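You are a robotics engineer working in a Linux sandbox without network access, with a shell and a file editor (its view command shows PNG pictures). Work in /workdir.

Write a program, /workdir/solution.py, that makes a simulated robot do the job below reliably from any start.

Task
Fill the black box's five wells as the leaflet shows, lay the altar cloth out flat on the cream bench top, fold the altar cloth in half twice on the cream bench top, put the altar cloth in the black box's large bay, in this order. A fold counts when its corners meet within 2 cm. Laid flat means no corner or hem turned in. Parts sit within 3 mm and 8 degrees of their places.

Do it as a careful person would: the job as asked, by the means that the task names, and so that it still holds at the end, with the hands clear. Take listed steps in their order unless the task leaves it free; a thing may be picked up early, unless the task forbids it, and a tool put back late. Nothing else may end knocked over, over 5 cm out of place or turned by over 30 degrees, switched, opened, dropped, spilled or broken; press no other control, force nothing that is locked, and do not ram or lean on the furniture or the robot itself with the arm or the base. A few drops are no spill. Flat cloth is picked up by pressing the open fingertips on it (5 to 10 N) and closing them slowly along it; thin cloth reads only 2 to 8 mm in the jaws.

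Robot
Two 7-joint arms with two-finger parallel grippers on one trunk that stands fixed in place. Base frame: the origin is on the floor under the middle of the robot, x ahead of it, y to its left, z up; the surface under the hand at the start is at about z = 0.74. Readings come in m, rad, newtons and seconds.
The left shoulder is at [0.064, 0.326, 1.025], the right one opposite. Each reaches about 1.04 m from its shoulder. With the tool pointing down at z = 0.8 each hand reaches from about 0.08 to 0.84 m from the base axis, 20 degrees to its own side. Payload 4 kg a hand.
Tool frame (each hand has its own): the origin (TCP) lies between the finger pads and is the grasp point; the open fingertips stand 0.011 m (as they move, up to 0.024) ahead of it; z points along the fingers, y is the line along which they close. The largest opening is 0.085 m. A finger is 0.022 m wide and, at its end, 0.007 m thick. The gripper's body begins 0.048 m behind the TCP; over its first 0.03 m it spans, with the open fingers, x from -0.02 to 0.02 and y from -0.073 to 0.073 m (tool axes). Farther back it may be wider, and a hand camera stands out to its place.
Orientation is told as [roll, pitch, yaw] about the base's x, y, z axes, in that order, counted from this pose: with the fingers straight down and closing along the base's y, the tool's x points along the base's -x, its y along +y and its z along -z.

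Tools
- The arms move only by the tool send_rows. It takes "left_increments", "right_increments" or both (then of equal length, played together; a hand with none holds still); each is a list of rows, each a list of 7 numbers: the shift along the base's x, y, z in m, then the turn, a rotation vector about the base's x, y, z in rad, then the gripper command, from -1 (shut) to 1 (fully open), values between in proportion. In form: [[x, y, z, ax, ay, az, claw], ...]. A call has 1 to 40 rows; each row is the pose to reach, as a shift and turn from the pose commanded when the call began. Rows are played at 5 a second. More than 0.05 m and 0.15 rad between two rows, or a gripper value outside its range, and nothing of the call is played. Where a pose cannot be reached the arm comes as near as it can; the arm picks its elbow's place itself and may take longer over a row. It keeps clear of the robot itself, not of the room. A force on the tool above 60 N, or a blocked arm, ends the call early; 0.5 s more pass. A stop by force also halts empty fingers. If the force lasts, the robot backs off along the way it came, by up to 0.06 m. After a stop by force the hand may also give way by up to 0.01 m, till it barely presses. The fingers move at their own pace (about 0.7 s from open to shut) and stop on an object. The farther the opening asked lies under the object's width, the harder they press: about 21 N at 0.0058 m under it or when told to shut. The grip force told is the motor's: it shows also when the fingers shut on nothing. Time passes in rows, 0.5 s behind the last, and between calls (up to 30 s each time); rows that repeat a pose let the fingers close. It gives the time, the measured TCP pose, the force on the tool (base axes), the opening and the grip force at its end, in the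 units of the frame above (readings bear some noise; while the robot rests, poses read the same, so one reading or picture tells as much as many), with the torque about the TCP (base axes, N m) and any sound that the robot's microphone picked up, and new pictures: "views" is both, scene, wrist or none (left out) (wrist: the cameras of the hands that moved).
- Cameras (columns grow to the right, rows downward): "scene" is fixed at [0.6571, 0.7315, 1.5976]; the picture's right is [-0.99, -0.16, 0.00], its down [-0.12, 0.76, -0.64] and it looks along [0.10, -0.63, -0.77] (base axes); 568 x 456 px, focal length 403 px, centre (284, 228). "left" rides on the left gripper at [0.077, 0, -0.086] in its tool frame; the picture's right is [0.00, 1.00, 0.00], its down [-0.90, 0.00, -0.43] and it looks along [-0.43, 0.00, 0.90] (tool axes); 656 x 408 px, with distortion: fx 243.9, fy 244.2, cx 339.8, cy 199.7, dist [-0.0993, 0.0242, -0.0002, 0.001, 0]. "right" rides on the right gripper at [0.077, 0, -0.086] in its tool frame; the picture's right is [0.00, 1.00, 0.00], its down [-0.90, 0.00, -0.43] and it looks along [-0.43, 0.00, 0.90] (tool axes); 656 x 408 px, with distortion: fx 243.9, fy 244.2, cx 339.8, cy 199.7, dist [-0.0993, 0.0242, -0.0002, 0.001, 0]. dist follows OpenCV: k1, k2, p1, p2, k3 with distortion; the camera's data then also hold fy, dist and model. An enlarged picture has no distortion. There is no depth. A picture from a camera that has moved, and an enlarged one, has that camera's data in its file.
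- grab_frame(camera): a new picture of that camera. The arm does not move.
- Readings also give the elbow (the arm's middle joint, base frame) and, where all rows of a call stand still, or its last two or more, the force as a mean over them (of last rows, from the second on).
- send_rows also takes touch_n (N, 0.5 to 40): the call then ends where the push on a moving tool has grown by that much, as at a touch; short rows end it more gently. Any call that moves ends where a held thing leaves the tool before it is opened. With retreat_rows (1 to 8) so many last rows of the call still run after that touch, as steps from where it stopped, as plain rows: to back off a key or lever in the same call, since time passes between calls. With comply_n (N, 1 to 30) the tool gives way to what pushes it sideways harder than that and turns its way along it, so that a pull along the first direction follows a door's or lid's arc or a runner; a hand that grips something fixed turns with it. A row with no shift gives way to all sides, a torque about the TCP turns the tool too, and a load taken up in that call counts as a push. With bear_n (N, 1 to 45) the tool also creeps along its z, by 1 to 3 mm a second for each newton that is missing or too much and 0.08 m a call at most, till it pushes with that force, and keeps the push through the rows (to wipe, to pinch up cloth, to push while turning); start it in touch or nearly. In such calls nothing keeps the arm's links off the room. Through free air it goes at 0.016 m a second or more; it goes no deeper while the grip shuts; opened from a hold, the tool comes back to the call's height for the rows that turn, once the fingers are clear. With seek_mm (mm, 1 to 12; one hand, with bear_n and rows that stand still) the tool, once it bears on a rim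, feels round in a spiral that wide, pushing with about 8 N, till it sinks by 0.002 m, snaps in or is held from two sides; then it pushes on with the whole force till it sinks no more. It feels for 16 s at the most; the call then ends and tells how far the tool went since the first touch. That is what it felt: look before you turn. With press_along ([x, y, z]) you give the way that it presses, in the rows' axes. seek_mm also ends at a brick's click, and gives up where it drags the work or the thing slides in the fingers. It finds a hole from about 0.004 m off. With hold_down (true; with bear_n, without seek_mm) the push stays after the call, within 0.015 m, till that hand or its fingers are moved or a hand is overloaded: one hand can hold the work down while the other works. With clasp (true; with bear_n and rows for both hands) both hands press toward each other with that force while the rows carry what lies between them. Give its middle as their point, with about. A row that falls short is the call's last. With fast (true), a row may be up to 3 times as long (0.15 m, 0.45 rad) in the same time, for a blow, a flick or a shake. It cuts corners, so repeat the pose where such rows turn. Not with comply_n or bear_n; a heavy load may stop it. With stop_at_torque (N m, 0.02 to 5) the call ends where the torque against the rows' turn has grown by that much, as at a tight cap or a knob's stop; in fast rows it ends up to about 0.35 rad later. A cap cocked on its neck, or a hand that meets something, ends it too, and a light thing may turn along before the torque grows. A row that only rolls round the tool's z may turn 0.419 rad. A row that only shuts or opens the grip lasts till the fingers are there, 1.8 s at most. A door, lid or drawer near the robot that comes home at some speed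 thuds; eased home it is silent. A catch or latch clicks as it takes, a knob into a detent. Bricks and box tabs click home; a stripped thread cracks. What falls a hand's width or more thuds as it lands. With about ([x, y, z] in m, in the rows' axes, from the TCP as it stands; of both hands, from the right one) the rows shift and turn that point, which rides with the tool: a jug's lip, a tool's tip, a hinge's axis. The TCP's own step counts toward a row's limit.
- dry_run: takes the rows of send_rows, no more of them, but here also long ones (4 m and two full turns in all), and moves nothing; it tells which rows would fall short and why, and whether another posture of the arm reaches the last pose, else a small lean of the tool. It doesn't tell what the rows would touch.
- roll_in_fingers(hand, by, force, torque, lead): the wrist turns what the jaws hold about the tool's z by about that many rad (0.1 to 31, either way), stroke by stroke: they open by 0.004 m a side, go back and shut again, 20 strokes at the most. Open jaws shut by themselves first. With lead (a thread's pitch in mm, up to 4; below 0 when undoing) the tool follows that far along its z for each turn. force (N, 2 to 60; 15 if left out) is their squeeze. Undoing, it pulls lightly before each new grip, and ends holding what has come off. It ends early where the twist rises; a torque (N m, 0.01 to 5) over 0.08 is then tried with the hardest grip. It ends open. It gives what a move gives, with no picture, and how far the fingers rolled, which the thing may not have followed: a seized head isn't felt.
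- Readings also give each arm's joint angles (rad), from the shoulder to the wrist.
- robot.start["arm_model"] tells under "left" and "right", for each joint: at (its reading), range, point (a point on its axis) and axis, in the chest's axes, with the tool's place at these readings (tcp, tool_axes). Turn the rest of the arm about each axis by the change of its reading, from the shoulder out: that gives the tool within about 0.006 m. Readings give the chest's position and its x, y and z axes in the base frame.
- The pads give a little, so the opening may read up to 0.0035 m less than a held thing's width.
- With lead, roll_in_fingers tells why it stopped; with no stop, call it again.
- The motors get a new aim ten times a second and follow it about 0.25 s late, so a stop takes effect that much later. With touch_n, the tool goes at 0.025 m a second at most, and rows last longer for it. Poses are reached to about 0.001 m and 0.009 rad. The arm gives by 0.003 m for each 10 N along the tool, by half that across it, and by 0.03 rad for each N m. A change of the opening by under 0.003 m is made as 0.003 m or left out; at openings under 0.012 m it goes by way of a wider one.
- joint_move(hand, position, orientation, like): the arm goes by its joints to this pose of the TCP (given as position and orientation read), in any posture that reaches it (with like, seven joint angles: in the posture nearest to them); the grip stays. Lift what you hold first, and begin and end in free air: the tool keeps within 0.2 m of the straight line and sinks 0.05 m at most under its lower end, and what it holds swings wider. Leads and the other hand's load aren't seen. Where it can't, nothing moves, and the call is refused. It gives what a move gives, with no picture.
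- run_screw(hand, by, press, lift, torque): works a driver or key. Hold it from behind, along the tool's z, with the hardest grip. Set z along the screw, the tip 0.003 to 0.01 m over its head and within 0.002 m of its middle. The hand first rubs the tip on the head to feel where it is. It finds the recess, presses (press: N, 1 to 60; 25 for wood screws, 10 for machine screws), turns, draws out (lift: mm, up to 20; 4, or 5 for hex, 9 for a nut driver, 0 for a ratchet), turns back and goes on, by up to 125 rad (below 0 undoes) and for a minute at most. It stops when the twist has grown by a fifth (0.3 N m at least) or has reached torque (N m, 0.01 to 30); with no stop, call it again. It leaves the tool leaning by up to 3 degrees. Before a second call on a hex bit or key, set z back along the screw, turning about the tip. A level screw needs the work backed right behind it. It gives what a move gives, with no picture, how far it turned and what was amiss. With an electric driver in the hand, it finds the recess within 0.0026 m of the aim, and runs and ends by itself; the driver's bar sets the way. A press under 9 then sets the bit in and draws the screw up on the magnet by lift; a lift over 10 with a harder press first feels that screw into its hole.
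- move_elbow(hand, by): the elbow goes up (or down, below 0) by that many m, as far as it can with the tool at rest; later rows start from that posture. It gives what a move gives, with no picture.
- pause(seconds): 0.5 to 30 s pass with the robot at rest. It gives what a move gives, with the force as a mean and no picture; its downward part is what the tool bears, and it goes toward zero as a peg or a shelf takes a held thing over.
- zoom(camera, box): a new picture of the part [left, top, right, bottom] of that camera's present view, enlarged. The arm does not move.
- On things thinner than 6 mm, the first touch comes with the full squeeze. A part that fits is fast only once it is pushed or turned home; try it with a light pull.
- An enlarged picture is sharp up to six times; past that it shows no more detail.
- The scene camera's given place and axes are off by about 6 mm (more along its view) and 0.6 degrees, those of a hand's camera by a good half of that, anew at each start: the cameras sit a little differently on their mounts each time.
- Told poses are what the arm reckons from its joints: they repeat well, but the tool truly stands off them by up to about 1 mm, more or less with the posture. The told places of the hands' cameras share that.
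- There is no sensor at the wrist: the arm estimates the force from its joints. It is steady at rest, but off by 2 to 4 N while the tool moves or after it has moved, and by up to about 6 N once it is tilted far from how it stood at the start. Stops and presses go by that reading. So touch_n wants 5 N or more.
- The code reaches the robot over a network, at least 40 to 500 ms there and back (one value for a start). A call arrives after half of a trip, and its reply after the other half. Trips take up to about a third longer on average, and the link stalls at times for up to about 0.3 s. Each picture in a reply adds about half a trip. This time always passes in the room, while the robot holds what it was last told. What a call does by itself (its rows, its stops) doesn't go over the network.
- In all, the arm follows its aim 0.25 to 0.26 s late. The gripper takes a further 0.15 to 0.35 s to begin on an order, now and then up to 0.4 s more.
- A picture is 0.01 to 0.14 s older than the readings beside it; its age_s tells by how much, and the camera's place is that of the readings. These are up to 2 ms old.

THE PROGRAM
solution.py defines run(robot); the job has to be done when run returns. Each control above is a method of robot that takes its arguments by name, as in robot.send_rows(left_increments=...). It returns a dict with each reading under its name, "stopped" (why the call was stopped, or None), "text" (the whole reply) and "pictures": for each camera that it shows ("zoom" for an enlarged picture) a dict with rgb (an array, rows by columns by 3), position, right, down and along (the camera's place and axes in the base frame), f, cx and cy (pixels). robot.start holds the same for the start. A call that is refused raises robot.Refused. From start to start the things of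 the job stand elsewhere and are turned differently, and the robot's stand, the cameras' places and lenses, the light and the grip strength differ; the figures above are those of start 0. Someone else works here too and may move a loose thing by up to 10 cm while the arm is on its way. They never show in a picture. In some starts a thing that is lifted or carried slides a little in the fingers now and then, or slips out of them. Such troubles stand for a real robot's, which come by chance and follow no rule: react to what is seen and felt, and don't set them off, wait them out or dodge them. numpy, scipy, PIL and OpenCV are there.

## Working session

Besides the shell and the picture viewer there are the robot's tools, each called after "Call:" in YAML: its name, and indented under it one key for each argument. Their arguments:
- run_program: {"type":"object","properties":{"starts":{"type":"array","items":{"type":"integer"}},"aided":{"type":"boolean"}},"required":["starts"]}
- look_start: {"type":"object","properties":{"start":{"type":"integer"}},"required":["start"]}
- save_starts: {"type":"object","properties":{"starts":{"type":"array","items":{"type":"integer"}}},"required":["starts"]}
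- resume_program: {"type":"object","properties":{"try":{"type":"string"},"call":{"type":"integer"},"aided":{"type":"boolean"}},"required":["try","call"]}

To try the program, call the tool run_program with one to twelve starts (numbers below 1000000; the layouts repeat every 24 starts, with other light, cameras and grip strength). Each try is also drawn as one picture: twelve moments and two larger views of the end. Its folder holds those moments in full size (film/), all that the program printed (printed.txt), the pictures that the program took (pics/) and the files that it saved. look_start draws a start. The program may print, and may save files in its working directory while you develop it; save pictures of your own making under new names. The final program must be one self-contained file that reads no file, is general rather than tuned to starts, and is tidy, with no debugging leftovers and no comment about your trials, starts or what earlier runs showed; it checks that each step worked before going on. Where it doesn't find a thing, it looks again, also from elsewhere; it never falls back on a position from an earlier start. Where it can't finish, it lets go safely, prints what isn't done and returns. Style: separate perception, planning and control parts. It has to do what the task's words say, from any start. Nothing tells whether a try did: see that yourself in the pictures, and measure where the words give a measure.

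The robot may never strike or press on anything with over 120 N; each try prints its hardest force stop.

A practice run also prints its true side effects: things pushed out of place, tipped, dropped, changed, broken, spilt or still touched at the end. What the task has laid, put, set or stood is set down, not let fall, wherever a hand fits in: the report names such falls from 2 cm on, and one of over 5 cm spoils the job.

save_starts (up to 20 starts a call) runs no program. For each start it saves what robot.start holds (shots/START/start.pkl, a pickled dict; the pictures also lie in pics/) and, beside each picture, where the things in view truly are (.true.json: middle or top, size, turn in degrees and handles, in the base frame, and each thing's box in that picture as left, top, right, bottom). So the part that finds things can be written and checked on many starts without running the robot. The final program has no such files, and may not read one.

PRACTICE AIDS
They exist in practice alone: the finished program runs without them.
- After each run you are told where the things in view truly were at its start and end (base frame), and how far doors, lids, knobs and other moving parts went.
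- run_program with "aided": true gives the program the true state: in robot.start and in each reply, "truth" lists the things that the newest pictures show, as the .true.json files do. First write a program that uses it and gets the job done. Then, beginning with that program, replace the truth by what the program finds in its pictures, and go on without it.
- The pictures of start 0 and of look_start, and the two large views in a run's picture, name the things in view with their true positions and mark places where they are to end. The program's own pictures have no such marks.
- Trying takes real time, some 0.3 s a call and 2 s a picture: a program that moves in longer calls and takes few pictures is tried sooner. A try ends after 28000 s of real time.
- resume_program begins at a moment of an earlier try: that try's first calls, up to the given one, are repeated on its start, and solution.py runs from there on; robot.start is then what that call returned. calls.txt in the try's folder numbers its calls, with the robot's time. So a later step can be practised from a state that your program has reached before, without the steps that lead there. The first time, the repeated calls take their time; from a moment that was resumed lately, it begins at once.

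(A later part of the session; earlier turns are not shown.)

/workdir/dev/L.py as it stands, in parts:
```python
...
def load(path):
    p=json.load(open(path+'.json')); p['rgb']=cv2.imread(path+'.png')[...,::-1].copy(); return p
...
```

```bash
cd /workdir && for f in e14 e15 e16 e17 e18 e19 e20 e21 e22 e23 e24 e25 e26; do echo "#### $f"; cat dev/$f.py; done | cut -c1-260
```

```text
#### e14
def run(robot):
    x=X(robot); x.last=robot.pause(seconds=0.5); c=show(x,'start')
    d=unit(c[0]+c[3]-c[1]-c[2]); e=np.array([-d[1],d[0],0]); a=ang(d)   # e points left
    RL=tool(a+PI/2,LEAN,a-PI/2); RR=tool(a-PI/2,LEAN,a+PI/2)
    x.go(left=[([0.62,0.32,0.86],RL)],right=[([0.66,0.0,0.86],RR)],say=False)
    for h,R,ij,s in (('left',RL,(0,1),-1),('right',RR,(2,3),1)):
        for _ in range(3):
            c,_o=corners(x); m=(c[ij[0]]+c[ij[1]])/2
            if pin(x,h,m+s*e*(K-tipoff(LEAN)),R,W): break
            x.go(**{h:[(x.pose(h)[0]+[0,0,0.015],None,G(W))]},say=False)
        c=show(x); print(rel(x,h,ij[0],d,e),rel(x,h,ij[1],d,e))
    pl,pr=x.pose('left')[0],x.pose('right')[0]; span=np.linalg.norm((pl-pr)[:2]); print('span',span)
    m=(pl+pr)/2; m[2]=0.765+0.18
    x.go(left=[(m+e*span/2,RL)],right=[(m-e*span/2,RR)],v=0.02,views='both'); c=show(x,'up')
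    print(rel(x,'left',0,d,e),rel(x,'left',1,d,e));print(rel(x,'right',3,d,e),rel(x,'right',2,d,e))
    m=m+d*0.08
    x.go(left=[(m+e*span/2,RL)],right=[(m-e*span/2,RR)],v=0.02,say=False)
    t=m-d*0.19; t[2]=ZE
    P=[m+(t-m)*np.array([1-np.cos(s),1-np.cos(s),np.sin(s)])*0.5+(t-m)*0.5*s/(PI/2) for s in np.linspace(0,PI/2,14)[1:]]
    x.go(left=[(p+e*span/2,None,None,1) for p in P],right=[(p-e*span/2,None,None,1) for p in P],views='both'); c=show(x,'down')
    x.go(**{h:[(None,None,G(0.03),1),(None,None,None,2)] for h in('left','right')},say=False); show(x,'opened')
    x.go(**{h:[(x.pose(h)[0]+[0,0,0.06],)] for h in('left','right')},say=False); c=show(x,'released')
    print('miss',[np.round([(c[i]-c[j])@d,(c[i]-c[j])@e],3) for i,j in((1,0),(2,3))])
    x.go(right=[([0.5,-0.15,0.95],None,1)],left=[([0.6,0.25,0.92],tool(PI/2),1)],say=False); x.pic('left')
W=0.04;K=0.025;LEAN=0.35;ZE=0.772
#### e15
def run(robot):
    x=X(robot); x.last=robot.pause(seconds=0.5); c=show(x,'start'); x.say(['left','right'])
    pl,pr=x.pose('left')[0],x.pose('right')[0]; span=np.linalg.norm((pl-pr)[:2]); e=unit(pl-pr); d=np.array([e[1],-e[0],0]); m=(pl+pr)/2
    m=m+d*0.08
    x.go(left=[(m+e*span/2,)],right=[(m-e*span/2,)],v=0.02); print(x.last['text'][:600])
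    m=(x.pose('left')[0]+x.pose('right')[0])/2
    t=m-d*0.19; t[2]=ZE
    P=[m+(t-m)*np.array([1-np.cos(s),1-np.cos(s),np.sin(s)])*0.5+(t-m)*0.5*s/(PI/2) for s in np.linspace(0,PI/2,14)[1:]]
    x.go(left=[(p+e*span/2,None,None,1) for p in P],right=[(p-e*span/2,None,None,1) for p in P],views='both'); c=show(x,'down')
    x.go(**{h:[(None,None,G(0.03),1),(None,None,None,2)] for h in('left','right')},say=False); show(x,'opened')
    x.go(**{h:[(x.pose(h)[0]+[0,0,0.06],)] for h in('left','right')},say=False); c=show(x,'released')
    print('miss',[np.round([(c[i]-c[j])@d,(c[i]-c[j])@e],3) for i,j in((1,0),(2,3))])
    x.go(right=[([0.5,-0.15,0.95],None,1)],left=[([0.6,0.25,0.92],tool(PI/2),1)],say=False); x.pic('left')
W=0.04;K=0.025;LEAN=0.35;ZE=0.772
#### e16
def run(robot):
    x=X(robot); x.last=robot.pause(seconds=0.5); c=show(x,'start')
    d=unit(c[0]+c[3]-c[1]-c[2]); e=np.array([-d[1],d[0],0]); a=ang(d)   # e points left
    RL=tool(a+PI/2,LEAN,a-PI/2); RR=tool(a-PI/2,LEAN,a+PI/2)
    x.go(left=[([0.62,0.32,0.86],RL)],right=[([0.66,0.0,0.86],RR)],say=False)
    for h,R,ij,s in (('left',RL,(0,1),-1),('right',RR,(3,2),1)):
        for _ in range(3):
            c,_o=corners(x); m=c[ij[0]]+unit(c[ij[1]]-c[ij[0]])*0.157
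            if pin(x,h,m+s*e*(K-tipoff(LEAN)),R,W): break
            x.go(**{h:[(x.pose(h)[0]+[0,0,0.015],None,G(W))]},say=False)
        c=show(x); print(rel(x,h,ij[0],d,e),rel(x,h,ij[1],d,e))
    pl,pr=x.pose('left')[0],x.pose('right')[0]; span=np.linalg.norm((pl-pr)[:2]); print('span',span)
    m=(pl+pr)/2; m[2]=0.765+0.17
    x.go(left=[(m+e*span/2,RL)],right=[(m-e*span/2,RR)],v=0.02,views='wrist',say=False); c=show(x,'up')
    print(rel(x,'left',0,d,e),rel(x,'left',1,d,e));print(rel(x,'right',3,d,e),rel(x,'right',2,d,e))
    d=np.array([1.,0,0]); e=np.array([0,1.,0]); RL=tool(PI/2,LEAN,-PI/2); RR=tool(-PI/2,LEAN,PI/2)
    m=np.array([0.735,0.06,0.935])
    x.go(left=[(m+e*span/2,RL,None,8)],right=[(m-e*span/2,RR,None,8)],say=False)
    t=m-d*0.18; t[2]=ZE
    P=laypath(m,t)
    x.go(left=[(p+e*span/2,None,None,1) for p in P],right=[(p-e*span/2,None,None,1) for p in P],views='wrist',say=False); c=show(x,'down')
    x.go(**{h:[(None,None,G(0.03),1),(None,None,None,2)] for h in('left','right')},say=False); show(x,'opened')
    x.go(**{h:[(x.pose(h)[0]+[0,0,0.06],)] for h in('left','right')},say=False); c=show(x,'released'); print(gaps(c))
    x.go(left=[([0.5,0.35,0.95],None,1)],right=[([0.62,0.0,0.90],tool(PI),G(0.04))],say=False); x.pic('right')
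    c,_o=corners(x); e=unit(c[0]+c[1]-c[2]-c[3]); d=np.array([e[1],-e[0],0]); a=ang(d)
    m=c.mean(0)-d*0.075; R=tool(PI+a,LEAN,a)
    pin(x,'right',m-d*tipoff(LEAN),R,W); c=show(x,'pinched'); x.pic('right')
    m=x.pose('right')[0]; m[2]=0.94
    x.go(right=[(m,tool(PI+a))],v=0.02,views='both',say=False); c=show(x,'up'); print(gaps(c))
    t=m-e*0.18; t[2]=ZE
    x.go(right=[(p,None,None,1) for p in laypath(m,t)],views='wrist',say=False); c=show(x,'down')
    x.go(right=[(None,None,G(0.03),1),(None,None,None,2),(t+[0,0,0.12],)],say=False); c=show(x,'released'); print(gaps(c))
    x.go(right=[(t+e*0.08+[0,0,0.12],None,1)],say=False,views='both')
W=0.04;K=0.025;LEAN=0.35;ZE=0.772
#### e17
def run(robot):
    x=X(robot); x.last=robot.pause(seconds=0.5); c=show(x,'start')
    e=unit(c[0]+c[1]-c[2]-c[3]); d=np.array([e[1],-e[0],0]); a=ang(d)
    N=c.mean(0); C=N-d*0.152
    x.go(right=[([0.66,-0.12,0.92],tool(PI),G(0.05))],say=False)
    R=tool(PI+a,0.6,a)
    x.go(left=[([0.5,0.2,0.88],R)],say=False)
    pin(x,'left',C+d*(0.014-tipoff(0.6)),R,0.045); c=show(x,'pinched'); x.pic('left'); x.pic('right')
    p=x.pose('left')[0]
    for h,dx,l in((0.05,0.01,0.4),(0.10,0.035,0.2)):
        x.go(left=[(p+d*dx+[0,0,h],tool(PI+a,l,a))],v=0.015,say=False); c=show(x,'up%.2f'%h); print(gaps(c),x.last['left_opening']); x.pic('left'); x.pic('right')
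#### e18
def run(robot):
    x=X(robot); x.last=robot.pause(seconds=0.5); c=show(x,'start')
    p,R=x.pose('left'); d=np.array([1.,0,0]); e=np.array([0,1.,0]); a=0
    x.go(right=[([0.62,-0.2,0.90],tool(PI+0.6,0.7,1.3),1)],say=False)
    for h,l in((0.15,0.1),(0.21,0.0)):
        x.go(left=[([0.60,p[1],0.77+h],tool(PI+a,l,a))],v=0.015,say=False); c=show(x,'up%.2f'%h); print(gaps(c),x.last['left_opening']); x.pic('left'); x.pic('right')
    m=x.pose('left')[0]; t=m+e*0.2; t[2]=0.775
    P=laypath(m,t,16); R=x.pose('left')[1]
    x.go(left=[(q,rot(d*(-0.7*(i+1)/len(P)))@rot([0,0,0.75*(i+1)/len(P)*0])@R,None,1) for i,q in enumerate(P)],say=False); c=show(x,'down'); print(gaps(c)); x.pic('left'); x.pic('right')
    x.go(left=[(None,None,G(0.03),1),(None,None,None,2),(t+[0,0.03,0.12],)],say=False); c=show(x,'released'); print(gaps(c))
    x.go(left=[(t+[0.03,-0.06,0.12],tool(PI),1)],say=False,views='wrist')
#### e19
def run(robot):
    x=X(robot); x.last=robot.pause(seconds=0.5); c=show(x,'start')
    p,R=x.pose('left'); d=np.array([1.,0,0]); e=np.array([0,1.,0]); a=0
    x.go(right=[([0.62,-0.2,0.90],tool(PI+0.6,0.7,1.3),1)],say=False)
    R=tool(PI,L,0)
    x.go(left=[([0.58,p[1],0.77+H],R)],v=0.015,say=False); c=show(x,'up'); print(gaps(c),x.last['left_opening']); x.pic('right')
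    m=x.pose('left')[0]; t=m+e*D; t[2]=0.775
    for f in(0.25,0.5,0.75,1):
        q=m+(t-m)*f; q[2]=m[2]+(t[2]-m[2])*f**PW
        x.go(left=[(q,rot(d*(-RO*min(1,2*f)))@R)],v=0.02,say=False); c=show(x,'f%.2f'%f); print(gaps(c))
        if f in(0.5,1): x.pic('right')
    x.go(left=[(None,None,G(0.03),1),(None,None,None,2),(t+[0,0.03,0.12],)],say=False); c=show(x,'released'); print(gaps(c))
    x.go(left=[(t+[0.06,-0.06,0.09],tool(PI),1)],say=False,views='wrist')
L=0.65;H=0.19;D=0.30;PW=1.2;RO=0.6
#### e20
def run(robot):
    x=X(robot); x.last=robot.pause(seconds=0.5); c=show(x,'start')
    e=unit(c[0]+c[1]-c[2]-c[3]); d=np.array([e[1],-e[0],0]); a=ang(d)
    N=c.mean(0); C=N-d*0.152
    R=tool(PI+a,0.7,a)
    x.go(right=[([0.52,0.05,0.86],R,G(0.045))],left=[([0.70,0.25,0.92],tool(PI),G(0.06))],say=False)
    pin(x,'right',C+d*(0.014-tipoff(0.7)),R,0.045); c=show(x,'pinched')
    p=x.pose('right')[0]
    x.go(right=[(p+d*0.02+[0,0,H],tool(PI+a,0.45,a))],v=0.015,say=False); c=show(x,'up'); print(gaps(c),x.last['right_opening'])
    g,n=ridge_end(x,'right'); print('ridge',g,n); x.pic('left')
    r=(n-g)/np.linalg.norm(n-g); sl=np.arcsin(-r[2]); q=n-r*0.022; lb=0.15
    RB=tool(PI+ang(r),-lb,ang(r)); zb=RB[:,2]
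    x.go(left=[(q-zb*0.06,RB),(q+zb*DEEP,)],say=False,v=0.03); x.pic('left')
    x.go(left=[(None,None,-1,4),(None,None,None,1)]); c=show(x,'B'); print(gaps(c)); x.pic('left')
    pa,pb=x.pose('right')[0],x.pose('left')[0]; span=np.linalg.norm(pa-pb); print('span',span,'slope',sl)
    m=(pa+pb)/2; m[2]=0.945; m[0]+=0.01; m[1]-=0.03
    RA=tool(PI+a,0.6,a); RB=tool(PI+a,0,a)
    x.go(right=[(m-d*span/2,RA,None,8)],left=[(m+d*span/2,RB,None,8)],say=False,views='wrist'); c=show(x,'hang'); print(gaps(c))
    t=m+e*0.22; t[2]=0.775
    P=[m+(t-m)*f for f in np.linspace(0,1,15)[1:]]
    x.go(right=[(q-d*span/2,None,None,1) for q in P],left=[(q+d*span/2,None,None,1) for q in P],say=False,views='wrist'); c=show(x,'down'); print(gaps(c))
    x.go(**{h:[(None,None,G(0.03),1),(None,None,None,2),(x.pose(h)[0]+[0,0.01,0.08],)] for h in('left','right')},say=False); c=show(x,'released'); print(gaps(c))
    x.go(left=[(t+[0.03,-0.06,0.11],tool(PI),1)],right=[([0.45,0,0.9],)],say=False); x.pic('left')
H=0.085;DEEP=0.008
#### e21
def run(robot):
    x=X(robot); x.last=robot.pause(seconds=0.5); c=show(x,'start')
    e=unit(c[0]+c[1]-c[2]-c[3]); d=np.array([e[1],-e[0],0]); a=ang(d)
    N=c.mean(0); C=N-d*0.152
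    R=tool(PI+a,0.5,a); RB=tool(PI+a,-0.1,a)
    x.go(right=[([0.45,-0.05,0.86],R,G(0.045))],left=[([0.67,0.15,0.86],RB,G(0.045))],say=False)
    pin(x,'left',N-d*0.015+d*0.009*-1,RB,0.045,f=F); c=show(x,'B pinched'); x.pic('left'); x.pic('right')
    pb=x.pose('left')[0]
    C=pb-d*0.128
    pin(x,'right',C+d*(0.018-tipoff(0.5)),R,0.045,f=F); c=show(x,'A pinched'); x.pic('left'); x.pic('right')
    pa,pb=x.pose('right')[0],x.pose('left')[0]; span=np.linalg.norm(pa-pb); print('span',span)
    m=(pa+pb)/2; m[2]=0.935
    x.go(right=[(m-d*span/2,None,None,8)],left=[(m+d*span/2,None,None,8)],say=False,views='wrist'); c=show(x,'hang'); print(gaps(c))
    t=m+e*0.22; t[2]=0.775
    P=[m+(t-m)*f for f in np.linspace(0,1,15)[1:]]
    x.go(right=[(q-d*span/2,None,None,1) for q in P],left=[(q+d*span/2,None,None,1) for q in P],say=False); c=show(x,'down'); print(gaps(c))
    x.go(**{h:[(None,None,G(0.03),1),(None,None,None,2),(x.pose(h)[0]+[0,0.01,0.08],)] for h in('left','right')},say=False); c=show(x,'released'); print(gaps(c))
    x.go(left=[(t+[0.03,-0.06,0.11],tool(PI),1)],right=[([0.45,0,0.9],)],say=False); x.pic('left')
F=25
#### e22
def run(robot):
    x=X(robot); x.last=robot.pause(seconds=0.5); c=show(x,'start')
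    e=unit(c[0]+c[1]-c[2]-c[3]); d=np.array([e[1],-e[0],0]); a=ang(d)
    M=c.mean(0)-d*0.076
    R=tool(PI+a)
    x.go(right=[([0.5,-0.22,0.88],tool(PI+0.9,0.8,1.2),1)],left=[([0.62,0.1,0.86],R,G(0.045))],say=False)
    pin(x,"left",M,R,0.075,f=F,n=7); c=show(x,'pinched'); x.pic('left')
    if x.last['left_opening']<0.004: return
    m=x.pose('left')[0]; m[2]=0.93
    x.go(left=[(m,)],v=0.025,say=False); c=show(x,'hang'); print(gaps(c)); x.pic('left'); x.pic('right')
    R=tool(PI/2)
    x.go(left=[([0.46,0.1,0.93],R),([0.46,0.1,0.80],)],say=False); c=show(x,'front'); print(gaps(c))
    x.go(left=[([0.55,0.1,0.795],),([0.70,0.1,0.775],)],v=0.02,say=False); c=show(x,'down'); print(gaps(c)); x.pic('left')
    x.go(left=[(None,None,G(0.03),1),(None,None,None,2),([0.71,0.1,0.86],)],say=False); c=show(x,'released'); print(gaps(c))
    x.go(left=[([0.63,0.1,0.87],tool(PI),1)],say=False); x.pic('left')
F=22
#### e23
def run(robot):
    x=X(robot); x.last=robot.pause(seconds=0.5); c=show(x,'start')
    m=x.pose('left')[0]; m[2]=0.93
    x.go(left=[(m,)],v=0.025); c=show(x,'hang'); print(gaps(c)); x.pic('left'); x.pic('right')
    R=tool(PI/2)
    x.go(left=[([0.46,0.1,0.93],R),([0.46,0.1,0.80],)],say=False); c=show(x,'front'); print(gaps(c))
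    x.go(left=[([0.55,0.1,0.795],),([0.70,0.1,0.775],)],v=0.02); c=show(x,'down'); print(gaps(c)); x.pic('left')
    x.go(left=[(None,None,G(0.03),1),(None,None,None,2),([0.71,0.1,0.86],)],say=False); c=show(x,'released'); print(gaps(c))
    x.go(left=[([0.63,0.1,0.87],tool(PI),1)],say=False); x.pic('left')
#### e24
def run(robot):
    x=X(robot); x.last=robot.pause(seconds=0.5); c=show(x,'start'); x.say(['left','right'])
    d=np.array([1.,0,0]); e=np.array([0,1.,0])
    pa,pb=x.pose('right')[0],x.pose('left')[0]; span=np.linalg.norm(pa-pb); RA=x.pose('right')[1]; RB=x.pose('left')[1]
    RO=rot(d*0.3); RA=RO@RA; RB=RO@RB
    def both(P,**k):
        x.go(right=[(q-d*span/2,RA,None,n) for q,n in P],left=[(q+d*span/2,RB,None,n) for q,n in P],say=False,**k); c=show(x,'  '); print('    ',gaps(c))
    X0=0.62
    both([(np.array([X0,0.27,0.935]),8),(np.array([X0,0.27,0.908]),3)])
    both([(np.array([X0,0.15,0.875]),6)],views='wrist')
    both([(np.array([X0,-0.02,0.775]),10)],views='wrist')
    x.go(**{h:[(None,None,G(0.03),1),(None,None,None,2),(x.pose(h)[0]+[0,-0.02,0.08],)] for h in('left','right')},say=False); c=show(x,'released'); print(gaps(c))
    x.go(left=[([0.65,0.06,0.89],tool(PI),1)],right=[([0.5,-0.15,0.92],)],say=False); x.pic('left')
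#### e25
def run(robot):
    x=X(robot); x.last=robot.pause(seconds=0.5); c=show(x,'start'); x.say(['left','right'])
    d=np.array([1.,0,0]); e=np.array([0,1.,0])
    pa,pb=x.pose('right')[0],x.pose('left')[0]; RA=x.pose('right')[1]; RB=x.pose('left')[1]
    x.go(right=[(pa+[0,0,UP],None,None,3)],left=[(pb+[0,0,UP],None,None,3)],say=False); show(x,'up'); x.pic('left')
    x.go(left=[(None,None,G(0.045),1),(None,None,None,1)],say=False); x.pic('left'); x.pic('right')
    x.go(left=[([pb[0]+0.008,pb[1],0.772],None,None,3),(None,None,-1,4),(None,None,None,1)]); show(x,'regrip'); x.pic('left'); x.pic('right')
    pa,pb=x.pose('right')[0],x.pose('left')[0]; span=np.linalg.norm((pa-pb)[:2]); dz=np.array([0,0,(pa[2]-pb[2])/2*0.7])
    def both(P,**k):
        x.go(right=[(q-d*span/2+dz,RA,None,n) for q,n in P],left=[(q+d*span/2-dz,RB,None,n) for q,n in P],say=False,**k); c=show(x,'  '); print('    ',gaps(c),x.last['left_opening'],x.last['right_opening'])
    X0=0.62
    both([(np.array([X0,0.05,0.915]),8)],views='wrist')
    RO=rot(-d*0.3); RA=RO@RA; RB=RO@RB
    both([(np.array([X0,0.06,0.90]),3),(np.array([X0,0.16,0.87]),5),(np.array([X0,0.30,0.785]),8),(np.array([X0,0.35,0.782]),3)],views='wrist')
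    x.go(**{h:[(None,None,G(0.03),1),(None,None,None,2),(x.pose(h)[0]+[0,0.03,0.08],)] for h in('left','right')},say=False); c=show(x,'released'); print(gaps(c))
    x.go(left=[([0.65,0.27,0.89],tool(PI),1)],right=[([0.5,-0.05,0.92],)],say=False); x.pic('left')
UP=0.022
#### e26
def run(robot):
    x=X(robot); x.last=robot.pause(seconds=0.5); c=show(x,'start'); 
    pic=x.pic('left'); m=purple(pic['rgb']); v,u=np.nonzero(cv2.morphologyEx(m,cv2.MORPH_OPEN,np.ones((3,3))))
    o=np.array(pic['position']); P=np.array([o+r*(0.746-o[2])/r[2] for r in (ray(pic,a,b) for a,b in list(zip(u,v))[::7])])
    (cx,cy),(w,h),an=cv2.minAreaRect((P[:,:2]*1000).astype(np.float32)); print(cx,cy,w,h,an)
    an=np.radians((an+45)%90-45); d=dirv(an); e=dirv(an+PI/2); ctr=np.array([cx,cy,0])/1000; ext=((P-ctr)@e).max()
    R=tool(an+PI/2,0.35,an-PI/2)
    x.go(left=[(ctr+e*ext+[0,0,0.86],R)],say=False)
    pin(x,'left',ctr+e*(ext-0.018+tipoff(0.35)),R,0.05,f=25); c=show(x,'pinched'); print(gaps(c)); x.pic('left')
    p=x.pose('left')[0]
    x.go(left=[(p+[0,0.02,0.07],)],v=0.02,say=False); c=show(x,'up'); print(gaps(c)); x.pic('left')
    x.go(left=[(p+[0,0.02,0.17],tool(an+PI/2))],v=0.02,say=False); c=show(x,'hang'); print(gaps(c)); x.pic('left'); x.pic('right')
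    x.go(left=[(p+[0,0.02,0.15],),(p+[0,0.12,0.11],),(p+[0,0.25,0.005],R)],v=0.025,say=False); c=show(x,'down'); print(gaps(c))
    p=x.pose('left')[0]
    x.go(left=[(None,None,G(0.05),1),(None,None,None,2),(p+[0,0.01,0.08],)],say=False); c=show(x,'released'); print(gaps(c))
    x.go(left=[(p+[0,-0.07,0.12],tool(PI),1)],say=False); x.pic('left')
```

```bash
cd /workdir && cat dev/L.py dev/m10.py dev/m12.py dev/grid.py; ls shots | tr '\n' ' '; python3 - <<'E'
import json,glob,numpy as np
for s in range(24):
    f=sorted(glob.glob(f'shots/{s}/**/*scene*.true.json',recursive=True))
    if not f: print(s,'none'); continue
    T=json.load(open(f[0]))
    T=T if isinstance(T,list) else T.get('things',T)
    D={t['name']:t for t in T}
    b=D['cream bench top']; yaw=(np.radians(b['yaw'])+np.pi/2)%np.pi-np.pi/2
    top=np.array(b.get('top',b.get('centre'))); d=np.array([np.cos(yaw),np.sin(yaw),0]); e=np.array([-d[1],d[0],0]); fr=top@d-0.36
    c=np.array(D['altar cloth']['own_corners'])
    bx=[t for t in T if 'box' in t['name']][0]
    bc=np.array(bx.get('centre',bx.get('top')))
    print(s,'yaw %.0f front %.3f'%(np.degrees(yaw),fr),' '.join('(%.3f %.3f)'%(p@d-fr,p@e) for p in c),'box (%.3f %.3f) yaw %.0f'%(bc@d-fr,bc@e,bx['yaw']), 'bench size',b.get('size'), 'mid left %.2f'%(top@e))
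E
```

```text
import json,glob,os,sys,numpy as np,cv2
def src(*names):
    g={}
    code=''.join(open('/workdir/src/'+n+'.py').read() for n in names)
    exec(compile(code,'src','exec'),g); return g
def load(path):
    p=json.load(open(path+'.json')); p['rgb']=cv2.imread(path+'.png')[...,::-1].copy(); return p
def run(prefix): return sorted(glob.glob('/workdir/runs/%s*'%prefix))[-1]
import sys; sys.path.insert(0,'dev'); from L import *
import pickle
g=src('a_head','d_view','e_kit','b_reach'); globals().update(g)
for s in range(24):
    st=pickle.load(open(f'shots/{s}/start.pkl','rb'))
    T={}
    for f in glob.glob(f'shots/{s}/pics/*.true.json'):
        j=json.load(open(f)); 
        for t in (j if isinstance(j,list) else j['things']): T[t['name']]=t
    b=find_bench([View(st['pictures'][h],white=bench_colour(st['pictures'][h]['rgb'])) for h in HANDS])
    c=np.array(T['altar cloth']['centre']); bx=np.array(T['altar kit box']['centre'])
    print(s,'bench d %.3f yaw %.0f'%(np.linalg.norm(b.origin),np.degrees(b.yaw)),'cloth',b.local(c).round(3),'c2',b.local(np.array(T['altar cloth']['own_corners'][2])).round(3),'box',b.local(bx).round(3),'yaw %.0f'%(T['altar kit box']['yaw']-np.degrees(b.yaw)),'L',st['left_position'],'R',st['right_position'])
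print(T.keys())
import sys; sys.path.insert(0,'dev'); from L import *
g=src('a_head','d_view','e_kit','e2_cloth'); globals().update(g)
ims=[]
for pat in sys.argv[2:]:
  for f in sorted(glob.glob(pat+'.png')):
    p=load(f[:-4]); ref=p if 'zoom' not in f else load(sorted(glob.glob(os.path.dirname(f)+'/*_right.png'))[-1][:-4])
    v=View(p,white=bench_colour(ref['rgb'])); o=find_cloth(v); im=cv2.resize(p['rgb'][...,::-1],(656,408)).copy(); k=np.array([656,408])/v.size
    if o:
        for q,s in zip(v.project(o.points)*k,o.sure): cv2.circle(im,tuple(q.round().astype(int)),1,(0,255,0) if s else (0,0,255),-1)
        for c in o.corners():
            a,b=(v.project(np.array([c.point,c.point+0.035*heading(c.inward)]))*k).round().astype(int); cv2.line(im,tuple(a),tuple(b),(0,255,255),2); cv2.putText(im,'%.2f'%c.merit,tuple(a+[5,-5]),0,0.5,(255,0,0),2)
        q=o.quad(); print(f,'area %.2f'%(o.area/CLOTH_SIDE**2),'sides',sides_of(q).round(3),'dep %.4f'%o.departure(q),'sure %.2f'%o.sure.mean(),lies_flat(o),q[:,:2].round(3).tolist())
    cv2.putText(im,f.split('/')[1]+' '+os.path.basename(f)[:-4],(3,14),0,0.5,(0,0,255),1); ims.append(im)
n=int(sys.argv[1])
while len(ims)%n: ims.append(ims[0]*0)
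cv2.imwrite('tmp/a.png',np.vstack([np.hstack(ims[i:i+n]) for i in range(0,len(ims),n)]))
import sys,cv2,glob,numpy as np,os
# grid.py cols width pattern...   (patterns relative to runs/)
cols=int(sys.argv[1]); W=int(sys.argv[2]); fs=[]
for p in sys.argv[3:]: fs+=sorted(glob.glob('/workdir/runs/'+p+'.png'))
ims=[]
for f in fs:
    im=cv2.imread(f); k=W/im.shape[1]; im=cv2.resize(im,(W,int(im.shape[0]*k)),interpolation=cv2.INTER_AREA if k<1 else cv2.INTER_CUBIC)
    cv2.putText(im,f.split('/')[3].split('start')[-1]+' '+os.path.basename(f)[:-4],(3,14),0,0.45,(0,0,255),1); ims.append(im)
H=max(i.shape[0] for i in ims); out=np.zeros(((len(ims)+cols-1)//cols*H,cols*W,3),np.uint8)
for k,i in enumerate(ims): out[k//cols*H:k//cols*H+i.shape[0],k%cols*W:k%cols*W+W]=i
cv2.imwrite('/workdir/tmp/a.png',out); print(len(fs),out.shape)
0 1 10 11 12 13 14 15 16 17 18 19 2 20 21 22 23 3 4 5 6 7 8 9 0 yaw 0 front 0.490 (0.088 0.473) (0.106 0.325) (0.158 0.278) (0.309 0.430) box (0.274 -0.326) yaw -80 bench size [0.7, 1.38] mid left 0.10
1 yaw 0 front 0.540 (0.088 0.423) (0.106 0.276) (0.158 0.228) (0.309 0.380) box (0.237 -0.287) yaw -93 bench size [0.7, 1.38] mid left 0.05
2 yaw 0 front 0.540 (0.088 0.323) (0.106 0.175) (0.158 0.128) (0.309 0.280) box (0.215 -0.391) yaw -94 bench size [0.7, 1.38] mid left -0.05
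3 yaw 0 front 0.540 (0.088 0.423) (0.106 0.276) (0.158 0.228) (0.309 0.380) box (0.229 -0.378) yaw -93 bench size [0.7, 1.38] mid left 0.05
4 yaw 0 front 0.540 (0.088 0.423) (0.106 0.276) (0.158 0.228) (0.309 0.380) box (0.214 -0.323) yaw -93 bench size [0.7, 1.38] mid left 0.05
5 yaw 0 front 0.540 (0.088 0.423) (0.106 0.276) (0.158 0.228) (0.309 0.380) box (0.223 -0.372) yaw -102 bench size [0.7, 1.38] mid left 0.05
6 yaw 0 front 0.490 (0.088 0.373) (0.106 0.226) (0.158 0.178) (0.309 0.330) box (0.222 -0.288) yaw -88 bench size [0.7, 1.38] mid left 0.00
7 yaw 0 front 0.540 (0.088 0.423) (0.106 0.275) (0.158 0.228) (0.309 0.380) box (0.221 -0.365) yaw -92 bench size [0.7, 1.38] mid left 0.05
8 yaw 0 front 0.490 (0.088 0.473) (0.106 0.325) (0.158 0.278) (0.309 0.430) box (0.245 -0.328) yaw -110 bench size [0.7, 1.38] mid left 0.10
9 yaw 0 front 0.490 (0.088 0.373) (0.106 0.225) (0.158 0.178) (0.309 0.330) box (0.211 -0.363) yaw -89 bench size [0.7, 1.38] mid left 0.00
10 yaw 0 front 0.540 (0.088 0.423) (0.106 0.276) (0.158 0.228) (0.309 0.380) box (0.206 -0.335) yaw -88 bench size [0.7, 1.38] mid left 0.05
11 yaw 0 front 0.490 (0.088 0.373) (0.106 0.225) (0.158 0.178) (0.309 0.330) box (0.272 -0.319) yaw -83 bench size [0.7, 1.38] mid left 0.00
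12 yaw 0 front 0.490 (0.088 0.373) (0.106 0.225) (0.158 0.178) (0.309 0.330) box (0.218 -0.308) yaw -96 bench size [0.7, 1.38] mid left 0.00
13 yaw 0 front 0.490 (0.088 0.373) (0.106 0.225) (0.158 0.178) (0.309 0.330) box (0.262 -0.389) yaw -93 bench size [0.7, 1.38] mid left 0.00
14 yaw 0 front 0.540 (0.088 0.423) (0.106 0.276) (0.158 0.228) (0.309 0.380) box (0.227 -0.223) yaw -98 bench size [0.7, 1.38] mid left 0.05
15 yaw 0 front 0.490 (0.088 0.373) (0.106 0.225) (0.158 0.178) (0.309 0.330) box (0.233 -0.379) yaw -105 bench size [0.7, 1.38] mid left 0.00
16 yaw -45 front 0.540 (0.088 0.423) (0.106 0.276) (0.158 0.228) (0.308 0.380) box (0.236 -0.228) yaw -116 bench size [0.7, 1.38] mid left 0.05
17 yaw 0 front 0.540 (0.088 0.423) (0.106 0.275) (0.158 0.228) (0.309 0.380) box (0.212 -0.328) yaw -90 bench size [0.7, 1.38] mid left 0.05
18 yaw 0 front 0.490 (0.088 0.373) (0.106 0.225) (0.158 0.178) (0.309 0.330) box (0.207 -0.356) yaw -89 bench size [0.7, 1.38] mid left 0.00
19 yaw 0 front 0.490 (0.088 0.373) (0.106 0.226) (0.158 0.178) (0.309 0.330) box (0.211 -0.386) yaw -84 bench size [0.7, 1.38] mid left 0.00
20 yaw 0 front 0.540 (0.088 0.423) (0.106 0.275) (0.158 0.228) (0.309 0.380) box (0.225 -0.293) yaw -91 bench size [0.7, 1.38] mid left 0.05
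21 yaw 0 front 0.540 (0.088 0.423) (0.106 0.275) (0.158 0.228) (0.309 0.380) box (0.225 -0.282) yaw -92 bench size [0.7, 1.38] mid left 0.05
22 yaw 0 front 0.540 (0.088 0.523) (0.106 0.375) (0.158 0.328) (0.309 0.480) box (0.209 -0.249) yaw -92 bench size [0.7, 1.38] mid left 0.15
23 yaw 0 front 0.540 (0.088 0.423) (0.106 0.275) (0.158 0.228) (0.309 0.380) box (0.209 -0.297) yaw -95 bench size [0.7, 1.38] mid left 0.05
```

```bash
cd /workdir && ls runs/040_start3/pics | head -8; ls runs/004_start9/pics runs/005_start9/pics runs/006_start9/pics| head -80; cat runs/005_start9/printed.txt | cut -c1-250 | head -30
```

```text
000_left.json
000_left.png
000_right.json
000_right.png
000_scene.json
000_scene.png
006_right.json
006_right.png
runs/004_start9/pics:
000_left.json
000_left.png
000_right.json
000_right.png
000_scene.json
000_scene.png
001_left.json
001_left.png
001_right.json
001_right.png
002_zoom.json
002_zoom.png
003_zoom.json
003_zoom.png

runs/005_start9/pics:
000_left.json
000_left.png
000_right.json
000_right.png
000_scene.json
000_scene.png
007_left.json
007_left.png
008_left.json
008_left.png
008_scene.json
008_scene.png
009_left.json
009_left.png
009_scene.json
009_scene.png
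010_scene.json
010_scene.png
016_right.json
016_right.png
017_right.json
017_right.png
017_scene.json
017_scene.png
018_left.json
018_left.png
018_right.json
018_right.png
018_scene.json
018_scene.png
019_scene.json
019_scene.png

runs/006_start9/pics:
000_left.json
000_left.png
000_right.json
000_right.png
000_scene.json
000_scene.png
011_right.json
011_right.png
012_left.json
012_left.png
013_right.json
013_right.png
014_left.json
014_left.png
015_left.json
015_left.png
#3 t=9.2 stop: stopped in row 4 (left hand): the force on the tool changed by as much as was asked; the commanded pose now lies on the row's line, as far along as the tool got | l p[0.5984, 0.3609, 0.7685] o[-0.005, 0.004, -3.14] F[-0.9, 0.0, 1.8] op
#4 t=18.9 stop: None | l p[0.5984, 0.3586, 0.7672] o[-0.002, 0.0, -3.141] F[-1.8, -1.7, 6.9] op0.0015 ff12
#6 t=20.1 stop: None | l p[0.5969, 0.3752, 0.7857] o[-0.004, -0.004, -3.14] F[-0.1, 0.3, 0.0] op0.0015 ff11
#7 t=21.4 stop: None | l p[0.5985, 0.4329, 0.7904] o[0.0, -0.003, -3.139] F[-0.7, 0.1, -0.1] op0.0015 ff12
   cloth {'top_z': 0.797, 'own_corners': [[0.572, 0.449, 0.747], [0.546, 0.309, 0.741], [0.639, 0.196, 0.741], [0.808, 0.334, 0.741]], 'lies_open': 0.41}
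#10 t=27.9 stop: stopped in row 4 (right hand): the force on the tool changed by as much as was asked; the commanded pose now lies on the row's line, as far along as the tool got | r p[0.5515, 0.3293, 0.7674] o[0.002, 0.349, -2.341] F[-0.6, 1.3, 1.0]
#11 t=35.6 stop: None | r p[0.5537, 0.3332, 0.7672] o[0.0, 0.361, -2.34] F[-1.5, 1.8, 6.4] op0.0000 ff3
#13 t=37.2 stop: stopped in row 1 (right hand): the held thing left the tool; the commanded pose is now the measured one | r p[0.5452, 0.3068, 0.7812] o[0.002, 0.352, -2.34] F[-0.7, -0.4, -0.1] op0.0000 ff0
#14 t=39.5 stop: None | l p[0.6092, 0.4316, 0.9703] o[-0.003, -0.003, -3.14] F[0.2, -0.1, -0.6] op0.0015 ff12 | r p[0.5752, 0.2385, 0.9371] o[-0.038, 0.209, -2.686] F[0.3, -0.5, -0.9] op0.0000 ff0
   cloth {'top_z': 0.961, 'own_corners': [[0.593, 0.451, 0.88], [0.598, 0.437, 0.802], [0.632, 0.282, 0.741], [0.683, 0.481, 0.741]], 'lies_open': 0.23}
```

View /workdir/start0/pics/000_left.png

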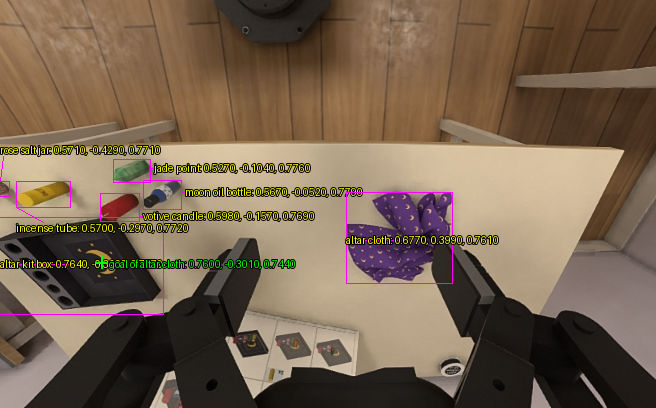

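```bash
cd /workdir && sed -n 140,350p src/e_kit.py | grep -n "def is_bare" -A12; tail -5 runs/040_start3/calls.txt | cut -c1-200; tail -5 runs/040_start3/printed.txt | cut -c1-300; grep -l dry_run dev/*.py; grep -h -i -A6 "dry" runs/*/printed.txt | head -20 | cut -c1-400; cat dev/e31.py | head -30 | cut -c1-220
```

```text
208:def is_bare(view, spot, radius=0.05):
209-    """Whether the picture shows nothing but bench top round this spot."""
210-    pixels = view.project(spot + np.c_[RAYS, np.zeros(len(RAYS))] * radius * np.array([0.2, 0.6, 1])[:, None, None])
211-    return view.inside(pixels).all() and view.sample(view.mask("bench").astype(np.float32), pixels).mean() > 0.9
75 127.4 s send_rows
76 129.7 s send_rows
77 129.9 s grab_frame
78 131.8 s send_rows
79 131.9 s grab_frame
[121.6] in hand 0.836 [0.0038, -0.0] 0.0122 [0.0043, 0.0043, 1.0] 0.0014 TRUE d [0.0003, -0.0002] dz -0.0006 tilt 0
[127.4] insert 0 [-0.0004, 0.0002, 0.0002] [2.4, 0.8, 2.2] TRUE [0.681, -0.477, 0.785] tilt 0 yaw -115.0 z [0.752, 0.817]
[129.7] SEATED incense tube [0.6819, -0.4768, 0.752] TRUE [0.681, -0.477, 0.784] tilt 0 yaw -115.0 z [0.752, 0.817]
[131.8] check ['jade point', 'rose salt jar', 'votive candle', 'incense tube', 'moon oil bottle']
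[131.8] cpu 4.9314 real 250.6853
dev/e1.py
def run(robot):
    A=Arms(robot); _ARMS[0]=A; E=Eyes(robot,A); h='right'
    def truth(n):
        return {t['name']:t for t in A.reading.get('truth',[])}.get(n)
    bench=find_bench([E.view(k,E.lens[k]) for k in HANDS]); log('bench',bench)
    at,ax=viewpoint(h,bench.point(0.17,-0.3,0.74),0.40,[bench.yaw],ahead=0.2)
    A.reset_posture(h,at,ax); v=E.look(h); E.white[h]=v.white=bench_colour(v.rgb)
    box,stars=find_box(v); S=[(v.picture,stars)]; survey=v.picture
    for f,d in((1.2,0.24),(-1.2,0.24)):
        at,ax=viewpoint(h,box.origin,d,[bench.yaw+f*k for k in(1,0.8,0.6,0.4)],ahead=0.1)
        A.travel(h,at,ax,0.87); v=E.look(h); S.append((v.picture,find_box(v)[1]))
    E.mount[h],e=fit_mount(S,box); log('mount',E.mount[h],e)
    v=E.view(h,survey); box=find_box(v)[0]; log('box',box.origin,np.degrees(box.yaw))
    poses={}
    for P in PARTS:
        c=find_standing(v,P,bench.point(0.1,-0.3,0))
        c=[p for p in c if box_clearance(box,p.foot)>0 and 0<bench.local(p.foot)[0]<0.36]
        poses[P]=min(c,key=lambda p:p.misfit); pass
    for P in PARTS:
        seat,lean=seating_pose(h,box,P); pose=poses.pop(P)
        for k in range(3):
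            f=grasp_facing(h,P,pose,lean,poses,seat); ax=tool(f,lean)
            top=pose.along(P.height)
            A.travel(h,at_height(grip_point(pose.foot,f,lean)-0.012*heading(f),0.862),ax,0.862,0.06)
            v=E.close_up(h,top,0.035); c=find_standing(v,P,pose.foot)
            if not c:
                v=E.look(h); c=find_standing(v,P,pose.foot)
            new=min(c,key=lambda p:p.misfit); moved=span(new.foot,pose.foot); pose=new
            t=truth(P.name); log(P.name,'f',f,'lean',lean,pose.foot,np.degrees(bearing(pose.axes[:,0])),'misfit',pose.misfit,pose.bias,'moved',moved,t and (t['centre'],t['yaw']))
            if moved<0.008: break
```

```bash
cd /workdir && for r in 031 032 033 039; do echo "== $r"; cut -c1-230 runs/${r}_start9/printed.txt | head -40; done
```

```text
== 031
start open 0.39 (0.679 0.194 0.746) (0.677 0.190 0.745) (0.689 -0.078 0.741) (0.694 -0.062 0.742) sides [0.005 0.268 0.017 0.256]
#1 t=239.8 stop: None | l p[0.6137, 0.0596, 0.9212] o[0.002, 0.0, -3.118] F[0.2, -0.2, 0.1] op0.0028 ff36
  !! 1 None {'left': np.float64(0.01)} []
hang open 0.14 (0.658 0.108 0.775) (0.614 0.098 0.758) (0.652 0.026 0.741) (0.691 0.037 0.781) sides [0.048 0.083 0.057 0.079]
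gaps 01:0.048 02:0.089 03:0.079 12:0.083 23:0.057
front open 0.17 (0.514 0.047 0.741) (0.491 0.168 0.638) (0.445 0.076 0.596) (0.423 0.028 0.662) sides [0.161 0.111 0.085 0.122]
gaps 23:0.085
#5 t=248.0 stop: None | l p[0.6993, 0.1001, 0.7753] o[0.002, 0.0, 1.571] F[-0.2, 0.0, 0.2] op0.0024 ff37
down open 0.32 (0.641 0.050 0.741) (0.560 0.189 0.741) (0.525 0.067 0.741) (0.595 0.004 0.741) sides [0.161 0.127 0.094 0.065]
gaps 03:0.065 23:0.094
released open 0.33 (0.641 0.050 0.741) (0.560 0.189 0.741) (0.524 0.067 0.741) (0.594 0.003 0.741) sides [0.161 0.127 0.095 0.066]
gaps 03:0.066 23:0.095
== 032
start open 0.11 (0.706 0.084 0.780) (0.704 0.076 0.775) (0.714 0.067 0.770) (0.708 0.032 0.785) sides [0.01  0.014 0.039 0.052]
#0 t=253.9 stop: None | l p[0.6676, 0.0598, 0.9341] o[0.014, -0.083, -3.122] F[-0.6, -0.2, 0.7] op0.0032 ff36 | r p[0.5666, 0.0547, 0.9234] o[-0.002, 0.499, -3.124] F[-1.5, -0.6, -0.2] op0.0036 ff9
   open 0.12 (0.700 0.294 0.757) (0.694 0.294 0.750) (0.710 0.280 0.743) (0.695 0.246 0.753) sides [0.009 0.022 0.038 0.048]
     gaps 01:0.009 02:0.022 03:0.048 12:0.022 13:0.048 23:0.038
   open 0.15 (0.708 0.215 0.748) (0.704 0.221 0.746) (0.710 0.217 0.743) (0.707 0.171 0.741) sides [0.007 0.008 0.046 0.045]
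     gaps 01:0.007 02:0.006 03:0.045 12:0.008 13:0.050 23:0.046
  !! 3 None {'left': np.float64(0.088), 'right': np.float64(0.078)} ['left hand out of reach, approached as far as the arm can: row 6 (row 6: joint 4 at its end (1 is at the shoulder); short by 0.009 m and 0.0 rad)']
   open 0.22 (0.708 0.170 0.749) (0.703 0.177 0.749) (0.709 0.176 0.744) (0.714 0.142 0.741) sides [0.009 0.008 0.034 0.03 ]
     gaps 01:0.009 02:0.008 03:0.030 12:0.008 13:0.038 23:0.034
  !! 4 None {'left': np.float64(0.072), 'right': np.float64(0.055)} ['left hand out of reach, approached as far as the arm can: row 4 (row 4: joint 4 at its end (1 is at the shoulder); short by 0.016 m and 0.0 rad)']
released open 0.28 (0.708 0.172 0.749) (0.703 0.179 0.749) (0.709 0.177 0.744) (0.714 0.143 0.741) sides [0.009 0.008 0.034 0.031]
gaps 01:0.009 02:0.007 03:0.031 12:0.008 13:0.038 23:0.034
== 033
start open 0.43 (0.711 0.194 0.746) (0.707 0.189 0.744) (0.701 -0.079 0.741) (0.702 -0.075 0.742) sides [0.007 0.268 0.004 0.269]
#0 t=251.2 stop: None | l p[0.6677, 0.0582, 0.7676] o[0.014, -0.084, -3.122] F[-1.5, 0.0, 2.1] op0.0032 ff37 | r p[0.5705, 0.0606, 0.7681] o[-0.012, 0.511, -3.128] F[0.2, 1.3, 14.0] op0.0060 ff17
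  !! 1 None {'left': np.float64(0.002), 'right': np.float64(0.012)} []
up open 0.42 (0.706 0.192 0.747) (0.704 0.189 0.745) (0.703 -0.079 0.741) (0.704 -0.074 0.742) sides [0.004 0.268 0.005 0.266]
#6 t=264.6 stop: None | l p[0.6759, 0.058, 0.7728] o[0.016, -0.084, -3.122] F[-0.1, -1.0, 2.8] op0.0041 ff36
regrip open 0.4 (0.717 0.170 0.746) (0.713 0.169 0.744) (0.717 -0.055 0.741) (0.717 -0.054 0.743) sides [0.005 0.224 0.002 0.224]
   open 0.09 (0.702 0.072 0.767) (0.700 0.064 0.765) (0.708 0.050 0.764) (0.704 0.037 0.768) sides [0.008 0.016 0.014 0.035]
     gaps 01:0.008 02:0.023 03:0.035 12:0.016 13:0.027 23:0.014 0.0041 0.0036
  !! 10 None {'left': np.float64(0.108), 'right': np.float64(0.117)} ['right hand out of reach, approached as far as the arm can: row 13 (row 13: joint 4 at its end (1 is at the shoulder); short by 0.009 m and 0.0 rad)']
   open 0.2 (0.719 0.160 0.741) (0.714 0.149 0.741) (0.723 0.149 0.742) (0.722 0.154 0.746) sides [0.012 0.009 0.006 0.008]
     gaps 01:0.012 02:0.012 03:0.008 12:0.009 13:0.011 23:0.006 0.0041 0.0036
  !! 11 None {'left': np.float64(0.057), 'right': np.float64(0.077)} ['right hand out of reach, approached as far as the arm can: row 4 (row 4: joint 4 at its end (1 is at the shoulder); short by 0.02 m and 0.0 rad)']
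released open 0.27 (0.719 0.159 0.741) (0.714 0.148 0.741) (0.722 0.147 0.741) (0.721 0.151 0.747) sides [0.012 0.008 0.007 0.01 ]
gaps 01:0.012 02:0.012 03:0.010 12:0.008 13:0.010 23:0.007
== 039
[279.6] start open 0.27 top 0.761 (0.719 0.159 0.741) (0.714 0.148 0.741) (0.722 0.147 0.741) (0.721 0.151 0.747) 01:12 02:12 03:10 12:8 13:10 23:7
[284.3] touch [0.6144, 0.2835, 0.7658] [1.1, 0.3, 0.1]
[285.6] bear [0.6146, 0.2831, 0.7655] [-3.0, 1.6, 9.9]
[288.0] closed [0.6204, 0.2639, 0.7657] [0.6, 1.7, 9.6] 0.0071
[288.0]  open 0.25 top 0.772 (0.719 0.148 0.741) (0.714 0.137 0.741) (0.722 0.136 0.742) (0.722 0.138 0.747) 01:12 02:12 03:12 12:8 13:10 23:5
[289.2] up 0.0064
[289.2]  open 0.25 top 0.784 (0.720 0.148 0.741) (0.714 0.137 0.741) (0.722 0.136 0.742) (0.722 0.138 0.747) 01:13 02:12 03:12 12:8 13:10 23:5
[291.1] up 0.0064
[291.1]  open 0.16 top 0.863 (0.718 0.184 0.741) (0.713 0.173 0.741) (0.721 0.172 0.741) (0.722 0.174 0.743) 01:12 02:12 03:11 12:8 13:9 23:3
[292.9] up 0.0064
[292.9]  open 0.08 top 0.96 (0.722 0.197 0.805) (0.712 0.193 0.801) (0.719 0.177 0.798) (0.718 0.162 0.802) 01:11 02:21 03:35 12:18 13:32 23:16
[295.4]  open 0.13 top 0.871 (0.726 0.184 0.741) (0.720 0.174 0.741) (0.722 0.169 0.742) (0.722 0.156 0.741) 01:12 02:16 03:28 12:5 13:18 23:13
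[297.8]  open 0.26 top 0.777 (0.721 0.208 0.741) (0.715 0.198 0.741) (0.716 0.194 0.743) (0.714 0.193 0.746) 01:12 02:15 03:17 12:5 13:7 23:4
[300.2] released open 0.27 top 0.761 (0.721 0.208 0.741) (0.715 0.198 0.741) (0.716 0.194 0.743) (0.714 0.192 0.746) 01:12 02:15 03:18 12:5 13:8 23:4
```

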